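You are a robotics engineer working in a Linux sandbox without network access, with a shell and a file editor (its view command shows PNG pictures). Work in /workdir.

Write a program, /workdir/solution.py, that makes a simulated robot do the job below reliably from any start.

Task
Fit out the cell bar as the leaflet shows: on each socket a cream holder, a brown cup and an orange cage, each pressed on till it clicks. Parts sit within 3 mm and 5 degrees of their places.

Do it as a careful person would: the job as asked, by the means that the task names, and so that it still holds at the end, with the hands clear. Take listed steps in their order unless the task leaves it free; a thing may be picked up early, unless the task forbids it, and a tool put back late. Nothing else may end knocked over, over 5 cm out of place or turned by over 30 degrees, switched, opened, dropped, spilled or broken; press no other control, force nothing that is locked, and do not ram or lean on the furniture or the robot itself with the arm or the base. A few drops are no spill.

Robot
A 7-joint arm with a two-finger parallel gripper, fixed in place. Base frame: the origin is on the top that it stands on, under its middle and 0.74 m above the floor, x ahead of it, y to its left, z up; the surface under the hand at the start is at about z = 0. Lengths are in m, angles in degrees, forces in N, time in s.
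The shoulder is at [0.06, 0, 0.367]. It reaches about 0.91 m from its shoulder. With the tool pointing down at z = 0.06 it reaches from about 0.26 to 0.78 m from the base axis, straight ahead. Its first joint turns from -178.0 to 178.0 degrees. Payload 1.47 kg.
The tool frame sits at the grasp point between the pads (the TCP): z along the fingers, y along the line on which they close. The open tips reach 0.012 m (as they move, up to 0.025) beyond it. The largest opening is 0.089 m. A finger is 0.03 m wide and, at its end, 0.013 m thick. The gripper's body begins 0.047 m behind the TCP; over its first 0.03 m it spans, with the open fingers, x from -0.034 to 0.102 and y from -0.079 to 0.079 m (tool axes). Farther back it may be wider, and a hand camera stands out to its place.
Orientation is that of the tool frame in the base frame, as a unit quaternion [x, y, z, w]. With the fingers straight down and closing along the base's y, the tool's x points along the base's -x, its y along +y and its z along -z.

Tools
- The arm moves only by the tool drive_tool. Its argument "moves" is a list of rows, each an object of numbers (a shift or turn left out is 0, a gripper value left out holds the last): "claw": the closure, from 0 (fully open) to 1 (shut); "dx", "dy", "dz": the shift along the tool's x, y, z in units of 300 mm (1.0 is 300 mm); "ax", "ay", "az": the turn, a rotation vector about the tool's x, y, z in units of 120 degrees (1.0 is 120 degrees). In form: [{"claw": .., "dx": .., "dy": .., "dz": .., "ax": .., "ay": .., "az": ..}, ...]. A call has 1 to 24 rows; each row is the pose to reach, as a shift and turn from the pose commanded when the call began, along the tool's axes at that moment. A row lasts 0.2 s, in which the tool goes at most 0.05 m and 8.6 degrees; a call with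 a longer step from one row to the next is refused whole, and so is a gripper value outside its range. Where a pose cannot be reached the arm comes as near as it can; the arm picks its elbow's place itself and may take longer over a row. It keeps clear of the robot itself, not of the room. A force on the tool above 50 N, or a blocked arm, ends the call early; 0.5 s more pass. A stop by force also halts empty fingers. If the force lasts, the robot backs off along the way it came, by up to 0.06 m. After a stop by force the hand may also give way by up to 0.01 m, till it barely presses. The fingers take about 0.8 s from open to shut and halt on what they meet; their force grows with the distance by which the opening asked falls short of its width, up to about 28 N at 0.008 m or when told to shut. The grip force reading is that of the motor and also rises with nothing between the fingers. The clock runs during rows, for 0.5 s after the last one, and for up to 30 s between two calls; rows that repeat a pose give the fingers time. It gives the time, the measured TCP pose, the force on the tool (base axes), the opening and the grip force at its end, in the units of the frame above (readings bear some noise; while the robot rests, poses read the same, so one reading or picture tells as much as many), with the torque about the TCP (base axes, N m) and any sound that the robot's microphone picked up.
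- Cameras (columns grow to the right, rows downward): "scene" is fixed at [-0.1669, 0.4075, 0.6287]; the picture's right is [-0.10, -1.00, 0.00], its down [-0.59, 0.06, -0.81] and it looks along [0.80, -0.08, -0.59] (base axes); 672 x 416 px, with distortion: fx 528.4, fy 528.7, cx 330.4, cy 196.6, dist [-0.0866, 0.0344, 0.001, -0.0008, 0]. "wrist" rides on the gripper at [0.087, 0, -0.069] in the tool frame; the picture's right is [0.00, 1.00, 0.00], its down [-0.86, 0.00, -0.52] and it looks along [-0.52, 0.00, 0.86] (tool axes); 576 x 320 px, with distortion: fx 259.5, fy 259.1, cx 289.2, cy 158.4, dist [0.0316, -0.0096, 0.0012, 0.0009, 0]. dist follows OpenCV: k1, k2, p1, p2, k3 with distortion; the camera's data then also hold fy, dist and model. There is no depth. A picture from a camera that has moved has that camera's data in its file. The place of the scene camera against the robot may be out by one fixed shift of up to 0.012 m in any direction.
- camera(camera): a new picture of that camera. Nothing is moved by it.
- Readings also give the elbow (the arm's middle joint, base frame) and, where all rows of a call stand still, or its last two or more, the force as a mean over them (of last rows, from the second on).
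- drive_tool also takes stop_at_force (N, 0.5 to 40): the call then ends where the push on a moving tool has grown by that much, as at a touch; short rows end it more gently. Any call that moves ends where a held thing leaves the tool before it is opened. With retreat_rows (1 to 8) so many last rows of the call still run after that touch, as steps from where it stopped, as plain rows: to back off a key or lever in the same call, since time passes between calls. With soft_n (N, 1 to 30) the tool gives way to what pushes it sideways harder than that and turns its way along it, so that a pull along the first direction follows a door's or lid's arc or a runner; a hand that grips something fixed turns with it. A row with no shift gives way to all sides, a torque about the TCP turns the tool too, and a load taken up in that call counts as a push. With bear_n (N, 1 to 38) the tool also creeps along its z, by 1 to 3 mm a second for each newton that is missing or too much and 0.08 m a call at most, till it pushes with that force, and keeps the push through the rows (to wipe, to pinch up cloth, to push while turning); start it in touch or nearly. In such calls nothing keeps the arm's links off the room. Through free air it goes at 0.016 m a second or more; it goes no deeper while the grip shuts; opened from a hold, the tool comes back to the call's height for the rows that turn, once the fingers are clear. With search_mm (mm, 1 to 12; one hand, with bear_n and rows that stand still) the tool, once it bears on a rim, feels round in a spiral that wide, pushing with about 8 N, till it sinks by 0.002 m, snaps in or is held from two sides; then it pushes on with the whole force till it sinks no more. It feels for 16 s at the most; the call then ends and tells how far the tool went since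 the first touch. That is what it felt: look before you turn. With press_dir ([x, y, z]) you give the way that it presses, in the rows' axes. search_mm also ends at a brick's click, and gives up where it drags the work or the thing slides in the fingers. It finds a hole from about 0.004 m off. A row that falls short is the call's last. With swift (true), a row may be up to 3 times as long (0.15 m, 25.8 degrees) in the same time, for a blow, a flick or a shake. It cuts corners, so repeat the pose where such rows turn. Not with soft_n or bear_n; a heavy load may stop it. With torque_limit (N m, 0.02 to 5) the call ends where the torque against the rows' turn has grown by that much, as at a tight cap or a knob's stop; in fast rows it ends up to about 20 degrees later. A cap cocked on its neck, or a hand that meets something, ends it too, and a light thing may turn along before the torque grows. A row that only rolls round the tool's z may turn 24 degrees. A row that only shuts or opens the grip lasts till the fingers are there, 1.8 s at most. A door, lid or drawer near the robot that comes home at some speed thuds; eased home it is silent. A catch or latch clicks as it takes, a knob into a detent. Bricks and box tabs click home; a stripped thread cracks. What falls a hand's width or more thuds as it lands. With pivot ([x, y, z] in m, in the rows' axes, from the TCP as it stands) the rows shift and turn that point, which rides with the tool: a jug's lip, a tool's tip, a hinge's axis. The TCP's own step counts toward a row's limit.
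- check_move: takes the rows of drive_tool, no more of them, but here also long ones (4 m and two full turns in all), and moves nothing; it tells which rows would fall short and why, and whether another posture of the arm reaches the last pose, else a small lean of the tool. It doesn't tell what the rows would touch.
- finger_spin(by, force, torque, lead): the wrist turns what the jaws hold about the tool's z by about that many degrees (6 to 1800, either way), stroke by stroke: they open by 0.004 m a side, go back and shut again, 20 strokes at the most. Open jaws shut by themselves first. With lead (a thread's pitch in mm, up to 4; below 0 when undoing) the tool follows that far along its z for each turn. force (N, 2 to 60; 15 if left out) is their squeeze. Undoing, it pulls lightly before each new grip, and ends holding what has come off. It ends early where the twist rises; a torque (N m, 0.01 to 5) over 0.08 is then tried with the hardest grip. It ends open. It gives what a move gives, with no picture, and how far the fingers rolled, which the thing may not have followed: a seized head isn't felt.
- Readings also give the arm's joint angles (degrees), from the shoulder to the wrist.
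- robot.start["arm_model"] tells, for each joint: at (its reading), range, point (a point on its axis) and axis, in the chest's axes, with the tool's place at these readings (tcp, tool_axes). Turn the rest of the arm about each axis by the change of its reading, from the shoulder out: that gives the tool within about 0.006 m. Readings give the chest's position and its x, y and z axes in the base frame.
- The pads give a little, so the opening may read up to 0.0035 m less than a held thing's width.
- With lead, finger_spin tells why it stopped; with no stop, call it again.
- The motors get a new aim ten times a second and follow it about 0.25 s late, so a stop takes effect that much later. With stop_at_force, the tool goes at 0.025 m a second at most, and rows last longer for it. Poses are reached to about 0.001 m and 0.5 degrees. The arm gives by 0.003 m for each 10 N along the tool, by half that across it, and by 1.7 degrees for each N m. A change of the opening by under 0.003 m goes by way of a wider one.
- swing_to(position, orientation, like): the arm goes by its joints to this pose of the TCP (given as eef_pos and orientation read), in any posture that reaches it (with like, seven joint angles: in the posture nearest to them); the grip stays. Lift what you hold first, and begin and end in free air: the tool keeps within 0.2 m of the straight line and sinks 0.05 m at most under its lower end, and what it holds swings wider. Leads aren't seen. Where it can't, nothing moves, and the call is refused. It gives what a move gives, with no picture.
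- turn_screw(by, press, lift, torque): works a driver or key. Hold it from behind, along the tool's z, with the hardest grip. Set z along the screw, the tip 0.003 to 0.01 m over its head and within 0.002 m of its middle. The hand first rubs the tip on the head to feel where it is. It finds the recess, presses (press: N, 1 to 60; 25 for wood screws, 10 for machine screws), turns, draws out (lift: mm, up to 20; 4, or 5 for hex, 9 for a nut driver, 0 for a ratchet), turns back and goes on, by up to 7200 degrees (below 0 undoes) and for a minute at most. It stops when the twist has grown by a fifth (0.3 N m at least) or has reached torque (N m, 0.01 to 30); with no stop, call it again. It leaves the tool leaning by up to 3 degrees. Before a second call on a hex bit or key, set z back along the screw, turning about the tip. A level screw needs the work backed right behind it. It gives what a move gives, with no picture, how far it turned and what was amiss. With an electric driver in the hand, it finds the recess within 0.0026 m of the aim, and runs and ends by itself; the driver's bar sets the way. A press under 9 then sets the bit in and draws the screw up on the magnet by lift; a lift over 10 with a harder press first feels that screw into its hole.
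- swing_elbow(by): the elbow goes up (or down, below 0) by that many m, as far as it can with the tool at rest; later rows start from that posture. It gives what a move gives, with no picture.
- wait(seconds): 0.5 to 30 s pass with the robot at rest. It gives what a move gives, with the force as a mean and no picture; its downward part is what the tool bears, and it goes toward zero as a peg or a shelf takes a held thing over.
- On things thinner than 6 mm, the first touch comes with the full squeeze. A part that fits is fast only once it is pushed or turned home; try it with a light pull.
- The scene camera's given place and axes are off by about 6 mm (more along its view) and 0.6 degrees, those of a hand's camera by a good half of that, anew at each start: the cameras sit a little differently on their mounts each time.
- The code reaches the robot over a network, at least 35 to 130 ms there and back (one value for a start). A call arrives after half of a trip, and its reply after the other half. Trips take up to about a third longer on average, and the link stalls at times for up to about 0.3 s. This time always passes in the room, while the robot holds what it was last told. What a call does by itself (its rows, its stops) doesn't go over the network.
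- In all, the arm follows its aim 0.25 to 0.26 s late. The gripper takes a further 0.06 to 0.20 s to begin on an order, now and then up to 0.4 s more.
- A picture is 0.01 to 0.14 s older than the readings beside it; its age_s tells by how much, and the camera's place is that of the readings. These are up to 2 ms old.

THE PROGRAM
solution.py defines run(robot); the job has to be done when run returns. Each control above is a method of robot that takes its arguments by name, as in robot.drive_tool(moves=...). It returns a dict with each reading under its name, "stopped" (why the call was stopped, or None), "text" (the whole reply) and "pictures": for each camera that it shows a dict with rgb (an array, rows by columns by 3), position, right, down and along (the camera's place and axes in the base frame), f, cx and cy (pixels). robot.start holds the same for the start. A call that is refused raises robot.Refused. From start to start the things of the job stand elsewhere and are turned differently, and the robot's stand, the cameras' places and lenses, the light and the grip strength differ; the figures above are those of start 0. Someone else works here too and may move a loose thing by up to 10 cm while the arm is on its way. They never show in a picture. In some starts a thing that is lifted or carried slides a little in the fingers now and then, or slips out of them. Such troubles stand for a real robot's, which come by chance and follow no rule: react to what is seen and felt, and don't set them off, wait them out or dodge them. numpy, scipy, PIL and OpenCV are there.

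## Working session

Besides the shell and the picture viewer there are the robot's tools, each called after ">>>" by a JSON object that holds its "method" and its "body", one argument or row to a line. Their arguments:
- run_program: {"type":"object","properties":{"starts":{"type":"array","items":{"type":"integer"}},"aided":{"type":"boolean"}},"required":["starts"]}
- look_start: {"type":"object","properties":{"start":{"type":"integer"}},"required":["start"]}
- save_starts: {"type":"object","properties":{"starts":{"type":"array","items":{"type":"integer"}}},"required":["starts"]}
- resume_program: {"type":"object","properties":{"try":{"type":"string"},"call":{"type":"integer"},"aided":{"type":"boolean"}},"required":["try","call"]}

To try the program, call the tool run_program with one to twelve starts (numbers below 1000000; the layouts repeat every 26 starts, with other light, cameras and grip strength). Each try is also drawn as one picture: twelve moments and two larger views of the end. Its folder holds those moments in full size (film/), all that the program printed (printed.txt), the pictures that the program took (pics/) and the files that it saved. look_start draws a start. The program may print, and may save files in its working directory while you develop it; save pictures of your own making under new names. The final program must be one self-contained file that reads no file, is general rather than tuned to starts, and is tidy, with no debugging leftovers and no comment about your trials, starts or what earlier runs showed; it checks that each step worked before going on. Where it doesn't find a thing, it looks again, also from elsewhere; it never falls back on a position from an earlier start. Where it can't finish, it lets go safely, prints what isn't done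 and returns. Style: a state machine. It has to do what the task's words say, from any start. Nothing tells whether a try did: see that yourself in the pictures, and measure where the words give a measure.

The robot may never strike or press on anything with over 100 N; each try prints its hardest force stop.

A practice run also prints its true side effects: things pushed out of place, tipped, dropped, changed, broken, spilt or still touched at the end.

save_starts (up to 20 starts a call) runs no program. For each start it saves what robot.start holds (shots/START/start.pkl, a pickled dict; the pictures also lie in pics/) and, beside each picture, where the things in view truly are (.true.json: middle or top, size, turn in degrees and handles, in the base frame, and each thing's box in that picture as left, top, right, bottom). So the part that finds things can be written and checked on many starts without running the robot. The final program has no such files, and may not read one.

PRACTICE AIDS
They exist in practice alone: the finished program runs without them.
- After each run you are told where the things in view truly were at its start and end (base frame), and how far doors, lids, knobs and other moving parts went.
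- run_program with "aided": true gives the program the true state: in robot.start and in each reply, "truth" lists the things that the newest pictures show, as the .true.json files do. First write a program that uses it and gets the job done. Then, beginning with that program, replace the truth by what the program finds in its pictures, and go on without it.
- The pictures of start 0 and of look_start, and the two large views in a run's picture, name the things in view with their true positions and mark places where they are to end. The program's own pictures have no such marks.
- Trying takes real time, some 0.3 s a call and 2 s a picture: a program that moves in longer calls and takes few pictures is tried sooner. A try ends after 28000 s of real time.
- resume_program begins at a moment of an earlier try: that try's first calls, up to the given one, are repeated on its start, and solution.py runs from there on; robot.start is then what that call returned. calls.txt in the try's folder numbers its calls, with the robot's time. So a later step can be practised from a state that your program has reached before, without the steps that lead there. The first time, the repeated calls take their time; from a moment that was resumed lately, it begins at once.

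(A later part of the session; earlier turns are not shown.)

View /workdir/runs/048_start113/film.png

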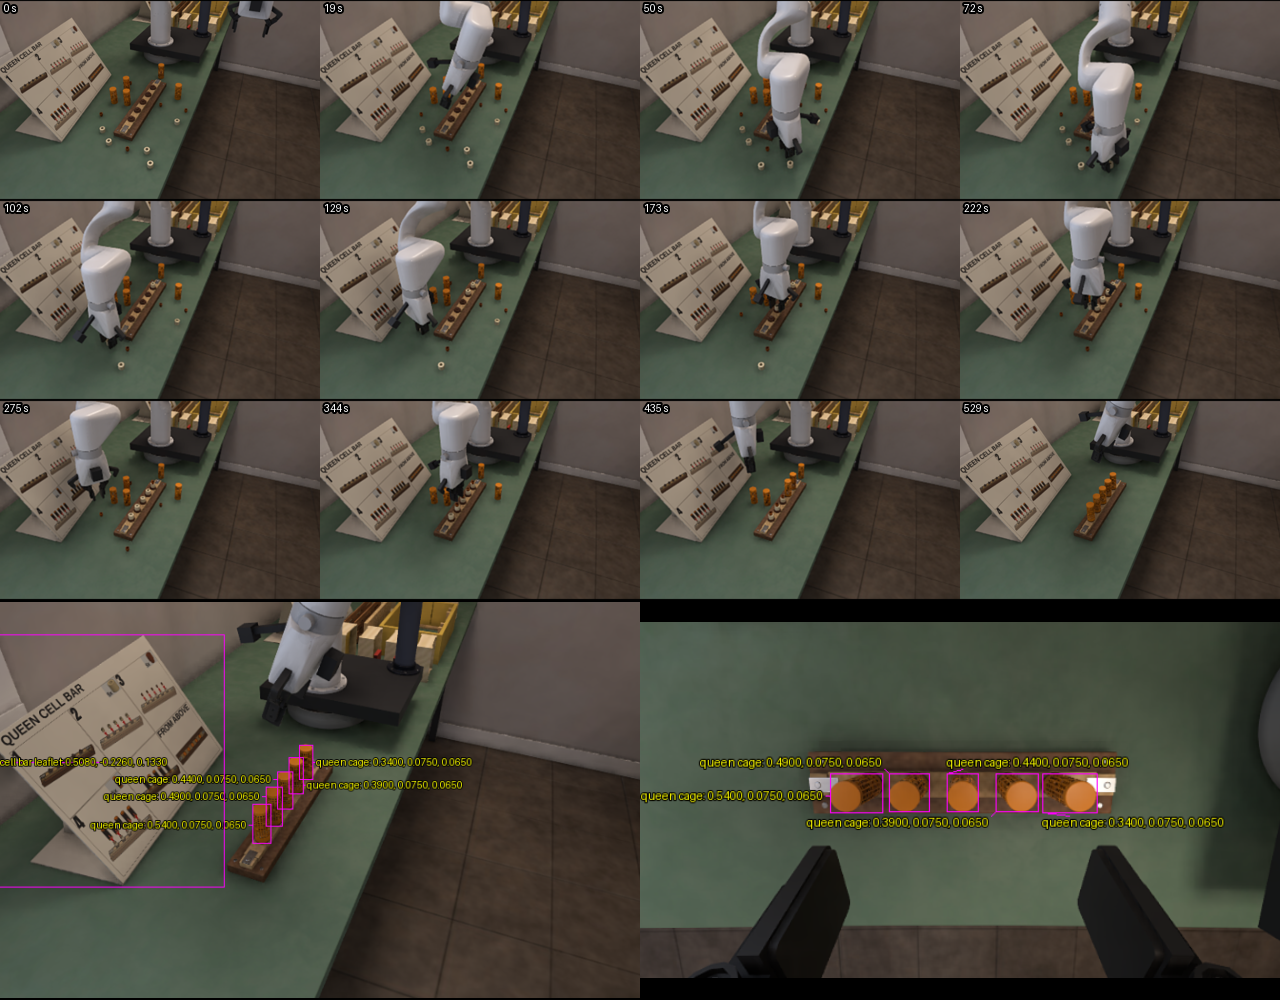

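View /workdir/runs/048_start116/film.png

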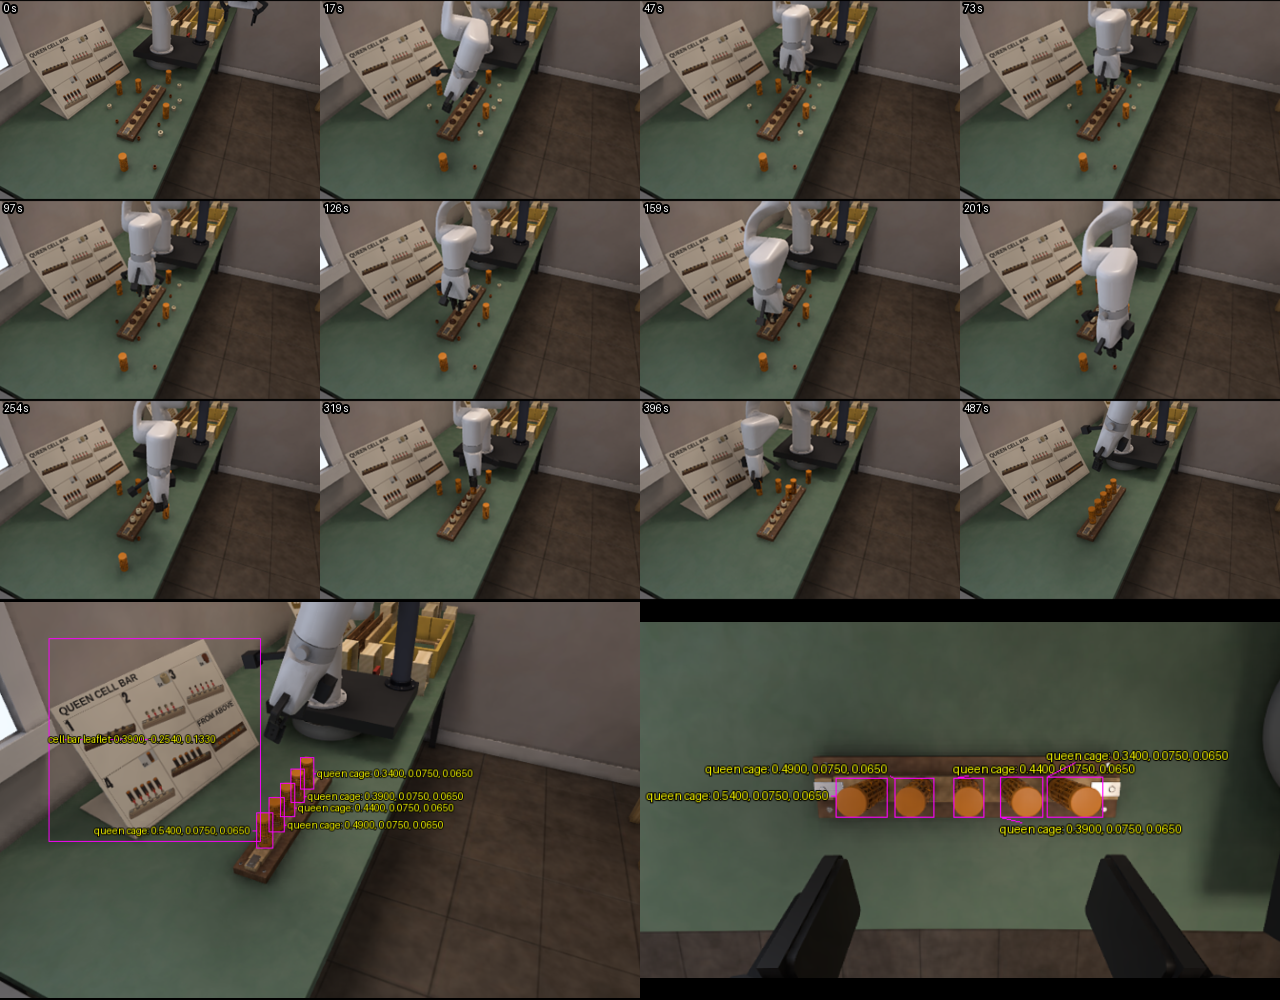

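```bash
cd /workdir && for s in $(seq 110 121); do echo -n "$s: "; ls runs/048_start$s | tr '\n' ' '; echo -n " clicks: "; grep -ci click runs/048_start$s/calls.txt; done; head -30 runs/048_start113/calls.txt | cut -c1-220
```

```text
110: calls.txt film film.png pics printed.txt solution.py  clicks: 0
111: calls.txt film film.png pics printed.txt solution.py  clicks: 0
112: calls.txt film film.png pics printed.txt solution.py  clicks: 0
113: calls.txt film film.png pics printed.txt solution.py  clicks: 0
114: calls.txt film film.png pics printed.txt solution.py  clicks: 0
115: calls.txt film film.png pics printed.txt solution.py  clicks: 0
116: calls.txt film film.png pics printed.txt solution.py  clicks: 0
117: calls.txt film film.png pics printed.txt solution.py  clicks: 0
118: calls.txt film film.png pics printed.txt solution.py  clicks: 0
119: calls.txt film film.png pics printed.txt solution.py  clicks: 0
120: calls.txt film film.png pics printed.txt solution.py  clicks: 0
121: calls.txt film film.png pics printed.txt solution.py  clicks: 0
1 1.0 s drive_tool
2 1.1 s camera
3 4.6 s swing_to
4 4.7 s camera
5 6.7 s swing_to
6 6.9 s camera
7 9.9 s swing_to
8 10.1 s camera
9 13.0 s swing_to
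10 13.1 s camera
11 17.1 s swing_to
12 17.2 s camera
13 19.0 s swing_to
14 19.1 s camera
15 24.7 s swing_to
16 24.8 s camera
17 26.5 s swing_to
18 26.6 s camera
19 35.6 s drive_tool
20 37.8 s swing_to
21 38.0 s camera
22 42.1 s drive_tool
23 43.2 s drive_tool
24 44.3 s drive_tool
25 45.8 s drive_tool
26 47.0 s drive_tool
27 49.6 s wait
28 50.7 s drive_tool
29 52.5 s drive_tool
30 54.4 s swing_to
```

```bash
cd /workdir && for s in 113 116 120 121 110; do echo "== $s"; awk '{k=substr($4,1,1); if($4=="camera")k="C"; if($4=="swing_to")k="S"; if($4=="wait")k="W"; if($4=="drive_tool")k="d"; printf "%s", k; if(NR%100==0) printf "\n"}' runs/048_start$s/calls.txt; echo; done; ls runs/048_start113/pics | tr '\n' ' '; echo; ls runs/048_start116/pics | grep png | tr '\n' ' '; grep -n "snap\|heard" solution.py
```

```text
== 113
dCSCSCSCSCSCSCSCSCdSCdddddWddSdCSCdSCdddddSdddddddSCddddSddddddSCddddSdddddddSCdddddSdddddddWdWdWdSd
CSCSCSCdSCddddSdddddddSdCSCdSCdddddSdddddddSCdddddSddddddSCdddddSdddddddSCddddSdddddddSCdddddSdddddd
SdCSCdSCddddSddddddSCddddSdddddddSCdddddSdddddddSCdddddSddddddSCddddSdddddddSdCSCd
== 116
CSCSCSCSCSCSCSCSCdSCddddSdddddddSCdddddSdddddddSCdddddSdddddddSCdddddSdddddddSCdddddSddddddSdCSCdSCd
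ddddSddddddSCddddSdddddddSCddddSdddddddSCdddddSdddddddSCdddddSddddddSdCSCdSCdddddSdddddddSCddddWddSd
CSCSCSCSCSCdSCdddddSdddddddSCdddddSddddddSCddddSdddddddSCdddddSdddddddSdCSCd
== 120
dCSSCSCSCSCSCSCSCSCdSCdddddSddddddSCdddddSddddddSCdddddSdddddddSCdddddSdddddddSCdddddSdddddddSdCSCdS
CdddddSdddddddSCdddddSdddddddSCdddddSdddddddSCdddddSddddddSdCdddddSdddddddSdCdddddSdddddddSdCSCSCSCS
CSCdSCdddddSdddddddSCdddddSdddddddSCdddddSdddddddSCdddddSdddddddSCdddddSdddddddSdCSCd
== 121
dCSCSCSCSCSCSCSCSCdSCdddddSdddddddSCdddddSdddddddSCdddddSdddddddSCdddddSdddddddSCdddddSdddddddSdCSCd
SCdddddSdddddddSCdddddSdddddddSCdddddSdddddddSCddddSdddddddSCdddddSdddddddSdCSCSCSCSCSCSCSCSCSCSCSCS
CSCdSCddddSdddddddSCdddddSdddddddSCdddddSddddddSCdddddSdddddddSCdddddSdddddddSdCSCd
== 110
dCSSCSCSCSCSCSCSCSCdSCdddddSdddddddSCdddddSdddddddSCdddddSdddddddSCddddSdddddddSCdddddSddddddSdCSCdS
CdddddSdddddddSCdddddSdddddddSCdddddSdddddddSCdddddSdddddddSCdddddSdddddddSdCSCdSCdddddSdddddddSCddd
dSddddddSCdddddSddddddSCdddddSdddddddSCdddddSdddddddSdCSCd
000_scene.json 000_scene.png 000_wrist.json 000_wrist.png 002_scene.json 002_scene.png 004_wrist.json 004_wrist.png 007_wrist.json 007_wrist.png 009_wrist.json 009_wrist.png 012_wrist.json 012_wrist.png 014_wrist.json 014_wrist.png 017_wrist.json 017_wrist.png 020_wrist.json 020_wrist.png 022_wrist.json 022_wrist.png 026_wrist.json 026_wrist.png 040_wrist.json 040_wrist.png 043_wrist.json 043_wrist.png 047_wrist.json 047_wrist.png 066_wrist.json 066_wrist.png 083_wrist.json 083_wrist.png 100_wrist.json 100_wrist.png 127_wrist.json 127_wrist.png 129_wrist.json 129_wrist.png 131_wrist.json 131_wrist.png 133_wrist.json 133_wrist.png 137_wrist.json 137_wrist.png 154_wrist.json 154_wrist.png 156_wrist.json 156_wrist.png 160_wrist.json 160_wrist.png 176_wrist.json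 176_wrist.png 192_wrist.json 192_wrist.png 208_wrist.json 208_wrist.png 224_wrist.json 224_wrist.png 240_wrist.json 240_wrist.png 242_wrist.json 242_wrist.png 245_wrist.json 245_wrist.png 259_wrist.json 259_wrist.png 275_wrist.json 275_wrist.png 291_wrist.json 291_wrist.png 306_wrist.json 306_wrist.png 322_wrist.json 322_wrist.png 324_wrist.json 324_wrist.png 
000_scene.png 000_wrist.png 001_scene.png 003_wrist.png 006_wrist.png 008_wrist.png 011_wrist.png 013_wrist.png 016_wrist.png 019_wrist.png 021_wrist.png 025_wrist.png 043_wrist.png 062_wrist.png 081_wrist.png 099_wrist.png 118_wrist.png 120_wrist.png 124_wrist.png 140_wrist.png 155_wrist.png 171_wrist.png 187_wrist.png 204_wrist.png 206_wrist.png 209_wrist.png 226_wrist.png 237_wrist.png 239_wrist.png 241_wrist.png 243_wrist.png 246_wrist.png 248_wrist.png 251_wrist.png 267_wrist.png 283_wrist.png 298_wrist.png 315_wrist.png 317_wrist.png 838:        self.heard_pop = False                # a fitted part has been heard coming loose
853:        self.heard_pop |= "pop" in str(reply.get("heard"))
922:        return "snap" in str(reply.get("heard"))
1431:        if self.hand.heard_pop:
1432:            self.hand.heard_pop, self.loose = False, {index: False for index, count in enumerate(world.fitted) if count} | self.loose
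```

```bash
cd /workdir && sed -n '/^class Job/,$p' solution.py
```

```text
class Job:
    """The state machine: each state is a method that gives the next state."""

    def __init__(self, robot):
        self.robot = robot
        self.world = World()
        self.hand = Hand(robot, self.world)
        self.planner = Planner(self.hand, self.world)
        self.surveyed = False
        self.level = 0            # which kind of part is being fitted
        self.errand = None
        self.place = None         # where the held part is to go
        self.way_out = None       # the free position from which the hand came down
        self.suspect = None       # the part to study
        self.loose = {}           # the sockets whose parts have to be pushed home, and whether they still have to click
        self.lookouts = []        # the places not yet searched
        self.misfits = 0          # how often in a row a part has not clicked
        self.rounds = 0
        self.setbacks = 0

    def run(self):
        state = State.FIND_BAR
        while state is not State.DONE:
            try:
                state = getattr(self, state.name.lower())()
            except Trouble as trouble:
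                print(f"{state.name}: {trouble}")
                self.setbacks += 1
                state = State.DONE if state is State.PARK else State.RECOVER if self.setbacks < MOST_SETBACKS + 3 else State.PARK
        self.report()

    def report(self):
        missing = [f"{kind.name} {index + 1}" for index, count in enumerate(self.world.fitted)
                   for kind in KINDS[count - (index in self.loose):]]
        print("Not done: " + ", ".join(missing) if missing else "All five holders, cups and cages are on.")

    # ------------------------------------------------------------ looking

    def pictures(self, wishes):
        """Pictures from those of the vantages (target, distance, yaw, tilt) that the arm can get to."""
        pictures = []
        for pose in filter(None, (self.hand.vantage(*wish) for wish in wishes)):
            if self.hand.travel(pose):
                self.hand.set_gap(FULL_GAP)
                pictures.append(self.hand.picture())
        return pictures

    def views(self, wishes):
        views = [self.hand.view(picture, self.world.bar) for picture in self.pictures(wishes)]
        if not views:
            raise Trouble("the arm cannot get to where it has to look")
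        return views

    def round_trip(self, target, start, turns):
        """Yaws at these turns from `start`, in the order that is the shortest for the wrist."""
        return sorted(np.add(start, turns), key=lambda yaw: self.hand.pose.joints[6] * wrap(yaw - bearing(target)))

    def plan_search(self):
        """Spreads lookouts over the table, the nearest to the bar first."""
        self.lookouts = []
        for spot in sorted(self.world.table, key=lambda spot: apart(spot, self.world.bar.origin)):
            if all(apart(spot, other) > 0.17 for other in self.lookouts) and np.hypot(*spot[:2]) < 0.85:
                self.lookouts.append(spot)

    def find_bar(self):
        hand, world = self.hand, self.world
        world.bar = None
        hand.rise(0.34)
        view = scene = View(self.robot.camera(camera="scene")["pictures"]["scene"])
        if self.setbacks % 6:         # look again with the hand, about where the scene camera points
            hand.straighten()
            target = 0.45 * unit(scene.onto_plane(scene.centre, 0)[0])
            view = self.views([(target, 0.5, bearing(target) + (0, 75, -75, 150, -150)[self.setbacks % 6 - 1], 20)])[0]
        world.bar = spot_bar(view)
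        if not world.bar:
            raise Trouble("the bar is not to be seen")
        world.leaflet = spot_leaflet([scene, view], world.bar, 0.5, np.arange(0, 360, 4)) or world.leaflet
        hand.straighten()
        return State.SURVEY

    def survey(self):
        hand, world = self.hand, self.world
        middle, ahead = world.bar.origin, world.along_bar()
        yaws = self.round_trip(middle, ahead, (-90, 0, 90, 160))
        high = self.pictures([(middle + heading(ahead) * shift, 0.42, yaw, 20) for shift, yaw in zip((-0.05, 0, 0.05, 0), yaws)])
        views = [hand.view(picture) for picture in high]
        bars = [bar for view in views if (bar := find_sockets(view, world.bar))]
        if len(bars) < 2:
            raise Trouble("the sockets are not to be seen")
        rough = Frame(np.median([bar.origin for bar in bars], axis=0), np.median([bar.angle for bar in bars]))
        hand.mount, world.bar = calibrate(views, rough, hand.mount)
        leaflet = spot_leaflet(views, world.bar, 0.5, np.arange(0, 360, 4))
        if leaflet:
            world.leaflet, world.leaflet_doubt = leaflet, 0.008
        sides = np.repeat(self.round_trip(middle, ahead, (-90, 90)), 2)
        low = self.pictures([(world.bar.origin + heading(ahead) * shift, 0.24, yaw, 20)
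                             for shift, yaw in zip((-0.1, 0.1, 0.1, -0.1), sides)])
        hand.mount, world.bar = calibrate([hand.view(picture) for picture in high + low], world.bar, hand.mount)
        views = [hand.view(picture, world.bar) for picture in high + low]
        update_parts(views, world)
        world.table = find_table(views, world)
        for part in world.parts:
            part.doubtful = not part.upright or world.floor(part.centre) > 0
        self.surveyed = True
        self.plan_search()
        return State.CHOOSE

    def search(self):
        target = self.lookouts.pop(0)
        pictures = self.pictures([(target, 0.28, yaw, 20) for yaw in self.round_trip(target, bearing(target), (-45, 45))])
        if pictures:
            update_parts([self.hand.view(picture, self.world.bar) for picture in pictures], self.world)
        return State.CHOOSE

    def study(self):
        world, place = self.world, self.suspect.centre
        try:
            views = self.views([(place, 0.2, yaw, -10) for yaw in self.round_trip(place, bearing(place), (-135, -45, 45, 135))])
        finally:
            world.parts = [part for part in world.parts if not part.doubtful or apart(part.centre, place) > 0.04]
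        update_parts(views, world)
        for part in world.parts:
            if part.doubtful and apart(part.centre, place) < 0.04:
                part.doubtful, part.studied = False, True
        return State.CHOOSE

    def inspect(self):
        world, kind = self.world, KINDS[self.level]
        middle, self.errand = world.bar.origin + 0.05 * UP, None
        views = self.views([(middle, 0.26, yaw, 20) for yaw in self.round_trip(middle, world.along_bar(), (-90, 90))])
        for index, count in enumerate(world.fitted):
            cage = cage_on_socket(views, world, index) if count == self.level and kind is CAGE else None
            if cage and cage.axis[2] < np.cos(np.radians(10)):
                return self.unseat(cage)
            if cage or (count == self.level and shows_on_socket(views, world, index, kind)):
                world.fitted[index] += 1
                self.loose[index] = True
            elif count and shows_on_socket(views, world, index, KINDS[count - 1]) is False:
                world.fitted[index] -= 1
                self.level = min(world.fitted)
                self.loose.pop(index, None)
                raise Trouble(f"{KINDS[count - 1].name} {index + 1} is not on its socket")
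            elif count > self.level and index not in self.loose and (part := perched(views, world, index)):
                return self.unseat(part)
        update_parts(views, world)
        if min(world.fitted) > self.level and not self.loose:
            self.level += 1
            self.plan_search()
        return State.CHOOSE

    # ------------------------------------------------------------ working

    def choose(self):
        world, self.errand = self.world, None
        self.rounds += 1
        if self.level == len(KINDS) or self.rounds > MOST_ROUNDS or self.setbacks >= MOST_SETBACKS:
            return State.PARK
        if not self.surveyed:
            return State.FIND_BAR
        if self.hand.heard_pop:
            self.hand.heard_pop, self.loose = False, {index: False for index, count in enumerate(world.fitted) if count} | self.loose
            return State.INSPECT
        if self.loose:
            return State.PUSH_HOME
        kind = KINDS[self.level]
        bare = [index for index, count in enumerate(world.fitted) if count == self.level]
        parts = [part for part in world.parts if part.kind is kind]
        if not bare:
            return State.INSPECT
        self.suspect = next((part for part in parts if part.doubtful), None)
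        parts = [part for part in parts if not part.doubtful]
        if len(parts) < len(bare) and (self.suspect or self.lookouts):
            return State.STUDY if self.suspect else State.SEARCH
        if not parts:
            print(f"No {kind.name} is to be found.")
            return State.PARK
        index = min(bare, key=lambda k: apart(world.socket(k), self.hand.linkage.shoulder))
        self.errand = self.planner.errand(parts, index)
        if not self.errand:
            for part in parts:
                part.doubtful = True
            self.hand.barred.clear()
            self.setbacks += 2
            raise Trouble(f"there is no way to bring a {kind.name} to socket {index + 1}")
        return State.APPROACH

    def approach(self):
        hand, errand = self.hand, self.errand
        hand.set_gap(min(hand.gap, open_gap(errand.load)))
        hand.go(errand.hover)
        hand.set_gap(open_gap(errand.load))
        update_parts([hand.view(hand.picture(), self.world.bar)], self.world, errand.part)
        if errand.part not in self.world.parts or errand.part.doubtful:
            return State.CHOOSE
        self.errand = self.planner.take(errand.part, errand.load, errand.pose.axes[None], 0, errand.tilt, errand.index)
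        return State.TAKE if self.errand else State.CHOOSE

    def take(self):
        hand, errand = self.hand, self.errand
        part, load = errand.part, errand.load
        part.doubtful, self.way_out = True, errand.hover.position
        if not hand.reach(errand.pose.position, errand.pose.axes[:, 2]):
            hand.barred.append(errand.hover.joints)
            raise Trouble("the hand met something on its way down")
        hand.set_gap(0)
        held = Part(part.kind, ((part.centre - hand.pose.position) @ hand.pose.axes) * [1, 0, 1], load.axis)
        if abs(hand.gap - width(load)) > 0.0017:      # what is held askew is put down again, if it comes up freely
            closed, errand.index = hand.gap, None
            if closed < CUP.radius or not hand.line(hand.aim.position + 0.008 * UP, stop_at_force=4):
                hand.set_gap(open_gap(load))
                hand.barred.append(errand.hover.joints)
                raise Trouble(f"the fingers closed to {1000 * closed:.1f} mm, but not on a loose {part.kind.name}")
        self.world.parts.remove(part)
        hand.hold(held)
        self.leave()
        return State.CARRY

    def leave(self):
        """Goes back to the free position from which the hand came down."""
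        if self.way_out is not None and not self.hand.line(self.way_out, 0.02):
            raise Trouble(f"the way up was stopped: {self.hand.reply['stopped']}")
        self.way_out = None

    def carry(self):
        hand, errand, load = self.hand, self.errand, self.hand.load
        hand.check_hold()
        seatings = errand.index is not None and self.planner.seatings(load, errand.tilt, errand.index)
        if seatings:
            self.place, above = self.world.socket(errand.index), seatings[0][0]
        else:
            errand.index = None
            self.place, above = self.planner.clearing(load, errand.tilt, hand.pose.position)
        hand.go(above)
        hand.check_hold()
        self.way_out = above.position
        return State.PUT_DOWN if errand.index is None else State.PRESS

    def press(self):
        hand, kind = self.hand, self.hand.load.kind
        ready = at_height(self.place, kind.meets + 0.008) - to_lowest(hand.load, hand.pose.axes)
        for spiral in (4, 9):
            if not hand.reach(ready, -UP) and hand.pose.position[2] > ready[2] + 0.012:
                raise Trouble(f"the {kind.name} was stopped on its way down: {hand.reply['stopped']}")
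            hand.check_hold()
            if hand.bear(search_mm=spiral):
                hand.bear(rows=5)
                self.world.fitted[self.errand.index] += 1
                self.misfits = 0
                return State.LET_GO
            hand.line(at_height(hand.aim.position, ready[2] + 0.012), 0.005)
        self.misfits += 1
        raise Trouble(f"the {kind.name} did not click")

    def put_down(self):
        hand = self.hand
        rest = self.place - to_lowest(hand.load, hand.pose.axes)
        if hand.reach(rest + 0.008 * UP, -UP):
            hand.line(hand.aim.position - 0.018 * UP, 0.001, stop_at_force=2)
        part = hand.pose.carries(hand.load).settled()
        if self.misfits > 1:          # it must be on its head, whatever it looks like
            self.misfits, part = 0, Part(part.kind, part.centre, -part.axis, doubtful=False)
        self.world.parts.append(part)
        self.world.handled.add(part.kind)
        return State.LET_GO

    def let_go(self):
        hand = self.hand
        load, hand.load = hand.load, None
        hand.set_gap(open_gap(load))
        self.leave()
        if self.errand.index is None:
            hand.set_gap(0)
            if hand.gap > EMPTY:
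                hand.hold(load)
                raise Trouble(f"the {load.kind.name} has come up with the fingers")
        return State.CHOOSE

    def push_home(self):
        hand, world, index = self.hand, self.world, min(self.loose)
        kind = KINDS[world.fitted[index] - 1]
        above, load = self.planner.pushing(kind, index)
        hand.set_gap(0)
        hand.go(above)
        self.way_out = above.position
        hand.reach(at_height(world.socket(index), kind.meets + 0.004) - to_lowest(load, above.axes), -UP)
        clicked = hand.bear()
        foot = (hand.pose.position + to_lowest(load, above.axes))[2]
        self.leave()
        has_to_click = self.loose.pop(index)
        if clicked or (not has_to_click and abs(foot - kind.seat) < 0.0015):
            return State.CHOOSE
        world.fitted[index] -= 1
        self.level = min(world.fitted)
        if foot < kind.seat - 0.0015:
            raise Trouble(f"{kind.name} {index + 1} is not on its socket")
        return self.unseat(Part(kind, world.socket(index) + UP * (foot + kind.height / 2 + 0.002), doubtful=False, studied=True))

    def unseat(self, part):
        """Sets out to take a part that sits badly off its socket."""
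        print(f"A {part.kind.name} sits badly on its socket.")
        self.setbacks += 1
        self.world.parts = [other for other in self.world.parts if apart(other.centre, part.centre) > 0.02] + [part]
        self.errand = self.planner.unseating(part)
        return State.APPROACH if self.errand else State.PARK

    def recover(self):
        hand = self.hand
        hand.wait(2)
        hand.line(hand.aim.position + 0.002 * UP)       # the first move after a loss is stopped at once
        self.leave()
        if not self.surveyed:
            return State.CHOOSE
        self.plan_search()
        self.world.handled.add(KINDS[self.level])
        if hand.load and hand.gap > EMPTY:
            hand.hold(hand.load)
            self.errand.index = None
            return State.CARRY
        hand.load = None
        return State.INSPECT if self.errand else State.CHOOSE

    def park(self):
        hand = self.hand
        if hand.load:
            hand.line(at_height(hand.aim.position, 0.02), stop_at_force=2)
            hand.set_gap(open_gap(hand.load))
        hand.rise(0.25)
        return State.DONE


def run(robot):
    Job(robot).run()
```

```bash
cd /workdir && python3 - <<'E'
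import cv2, numpy as np
def mont(run, names, out, cols=3):
    ims=[]
    for n in names:
        im=cv2.imread(f'runs/{run}/pics/{n:03d}_wrist.png')
        cv2.putText(im,str(n),(5,20),0,0.7,(0,255,255),2)
        ims.append(im)
    while len(ims)%cols: ims.append(np.zeros_like(ims[0]))
    cv2.imwrite(out,np.vstack([np.hstack(ims[i:i+cols]) for i in range(0,len(ims),cols)]))
mont('048_start113',[26,40,43,47,100,127,129,131,137],'/tmp/m113.png')
mont('048_start116',[226,237,239,241,243,251],'/tmp/m116.png')
E
```

```text
(no output)
```

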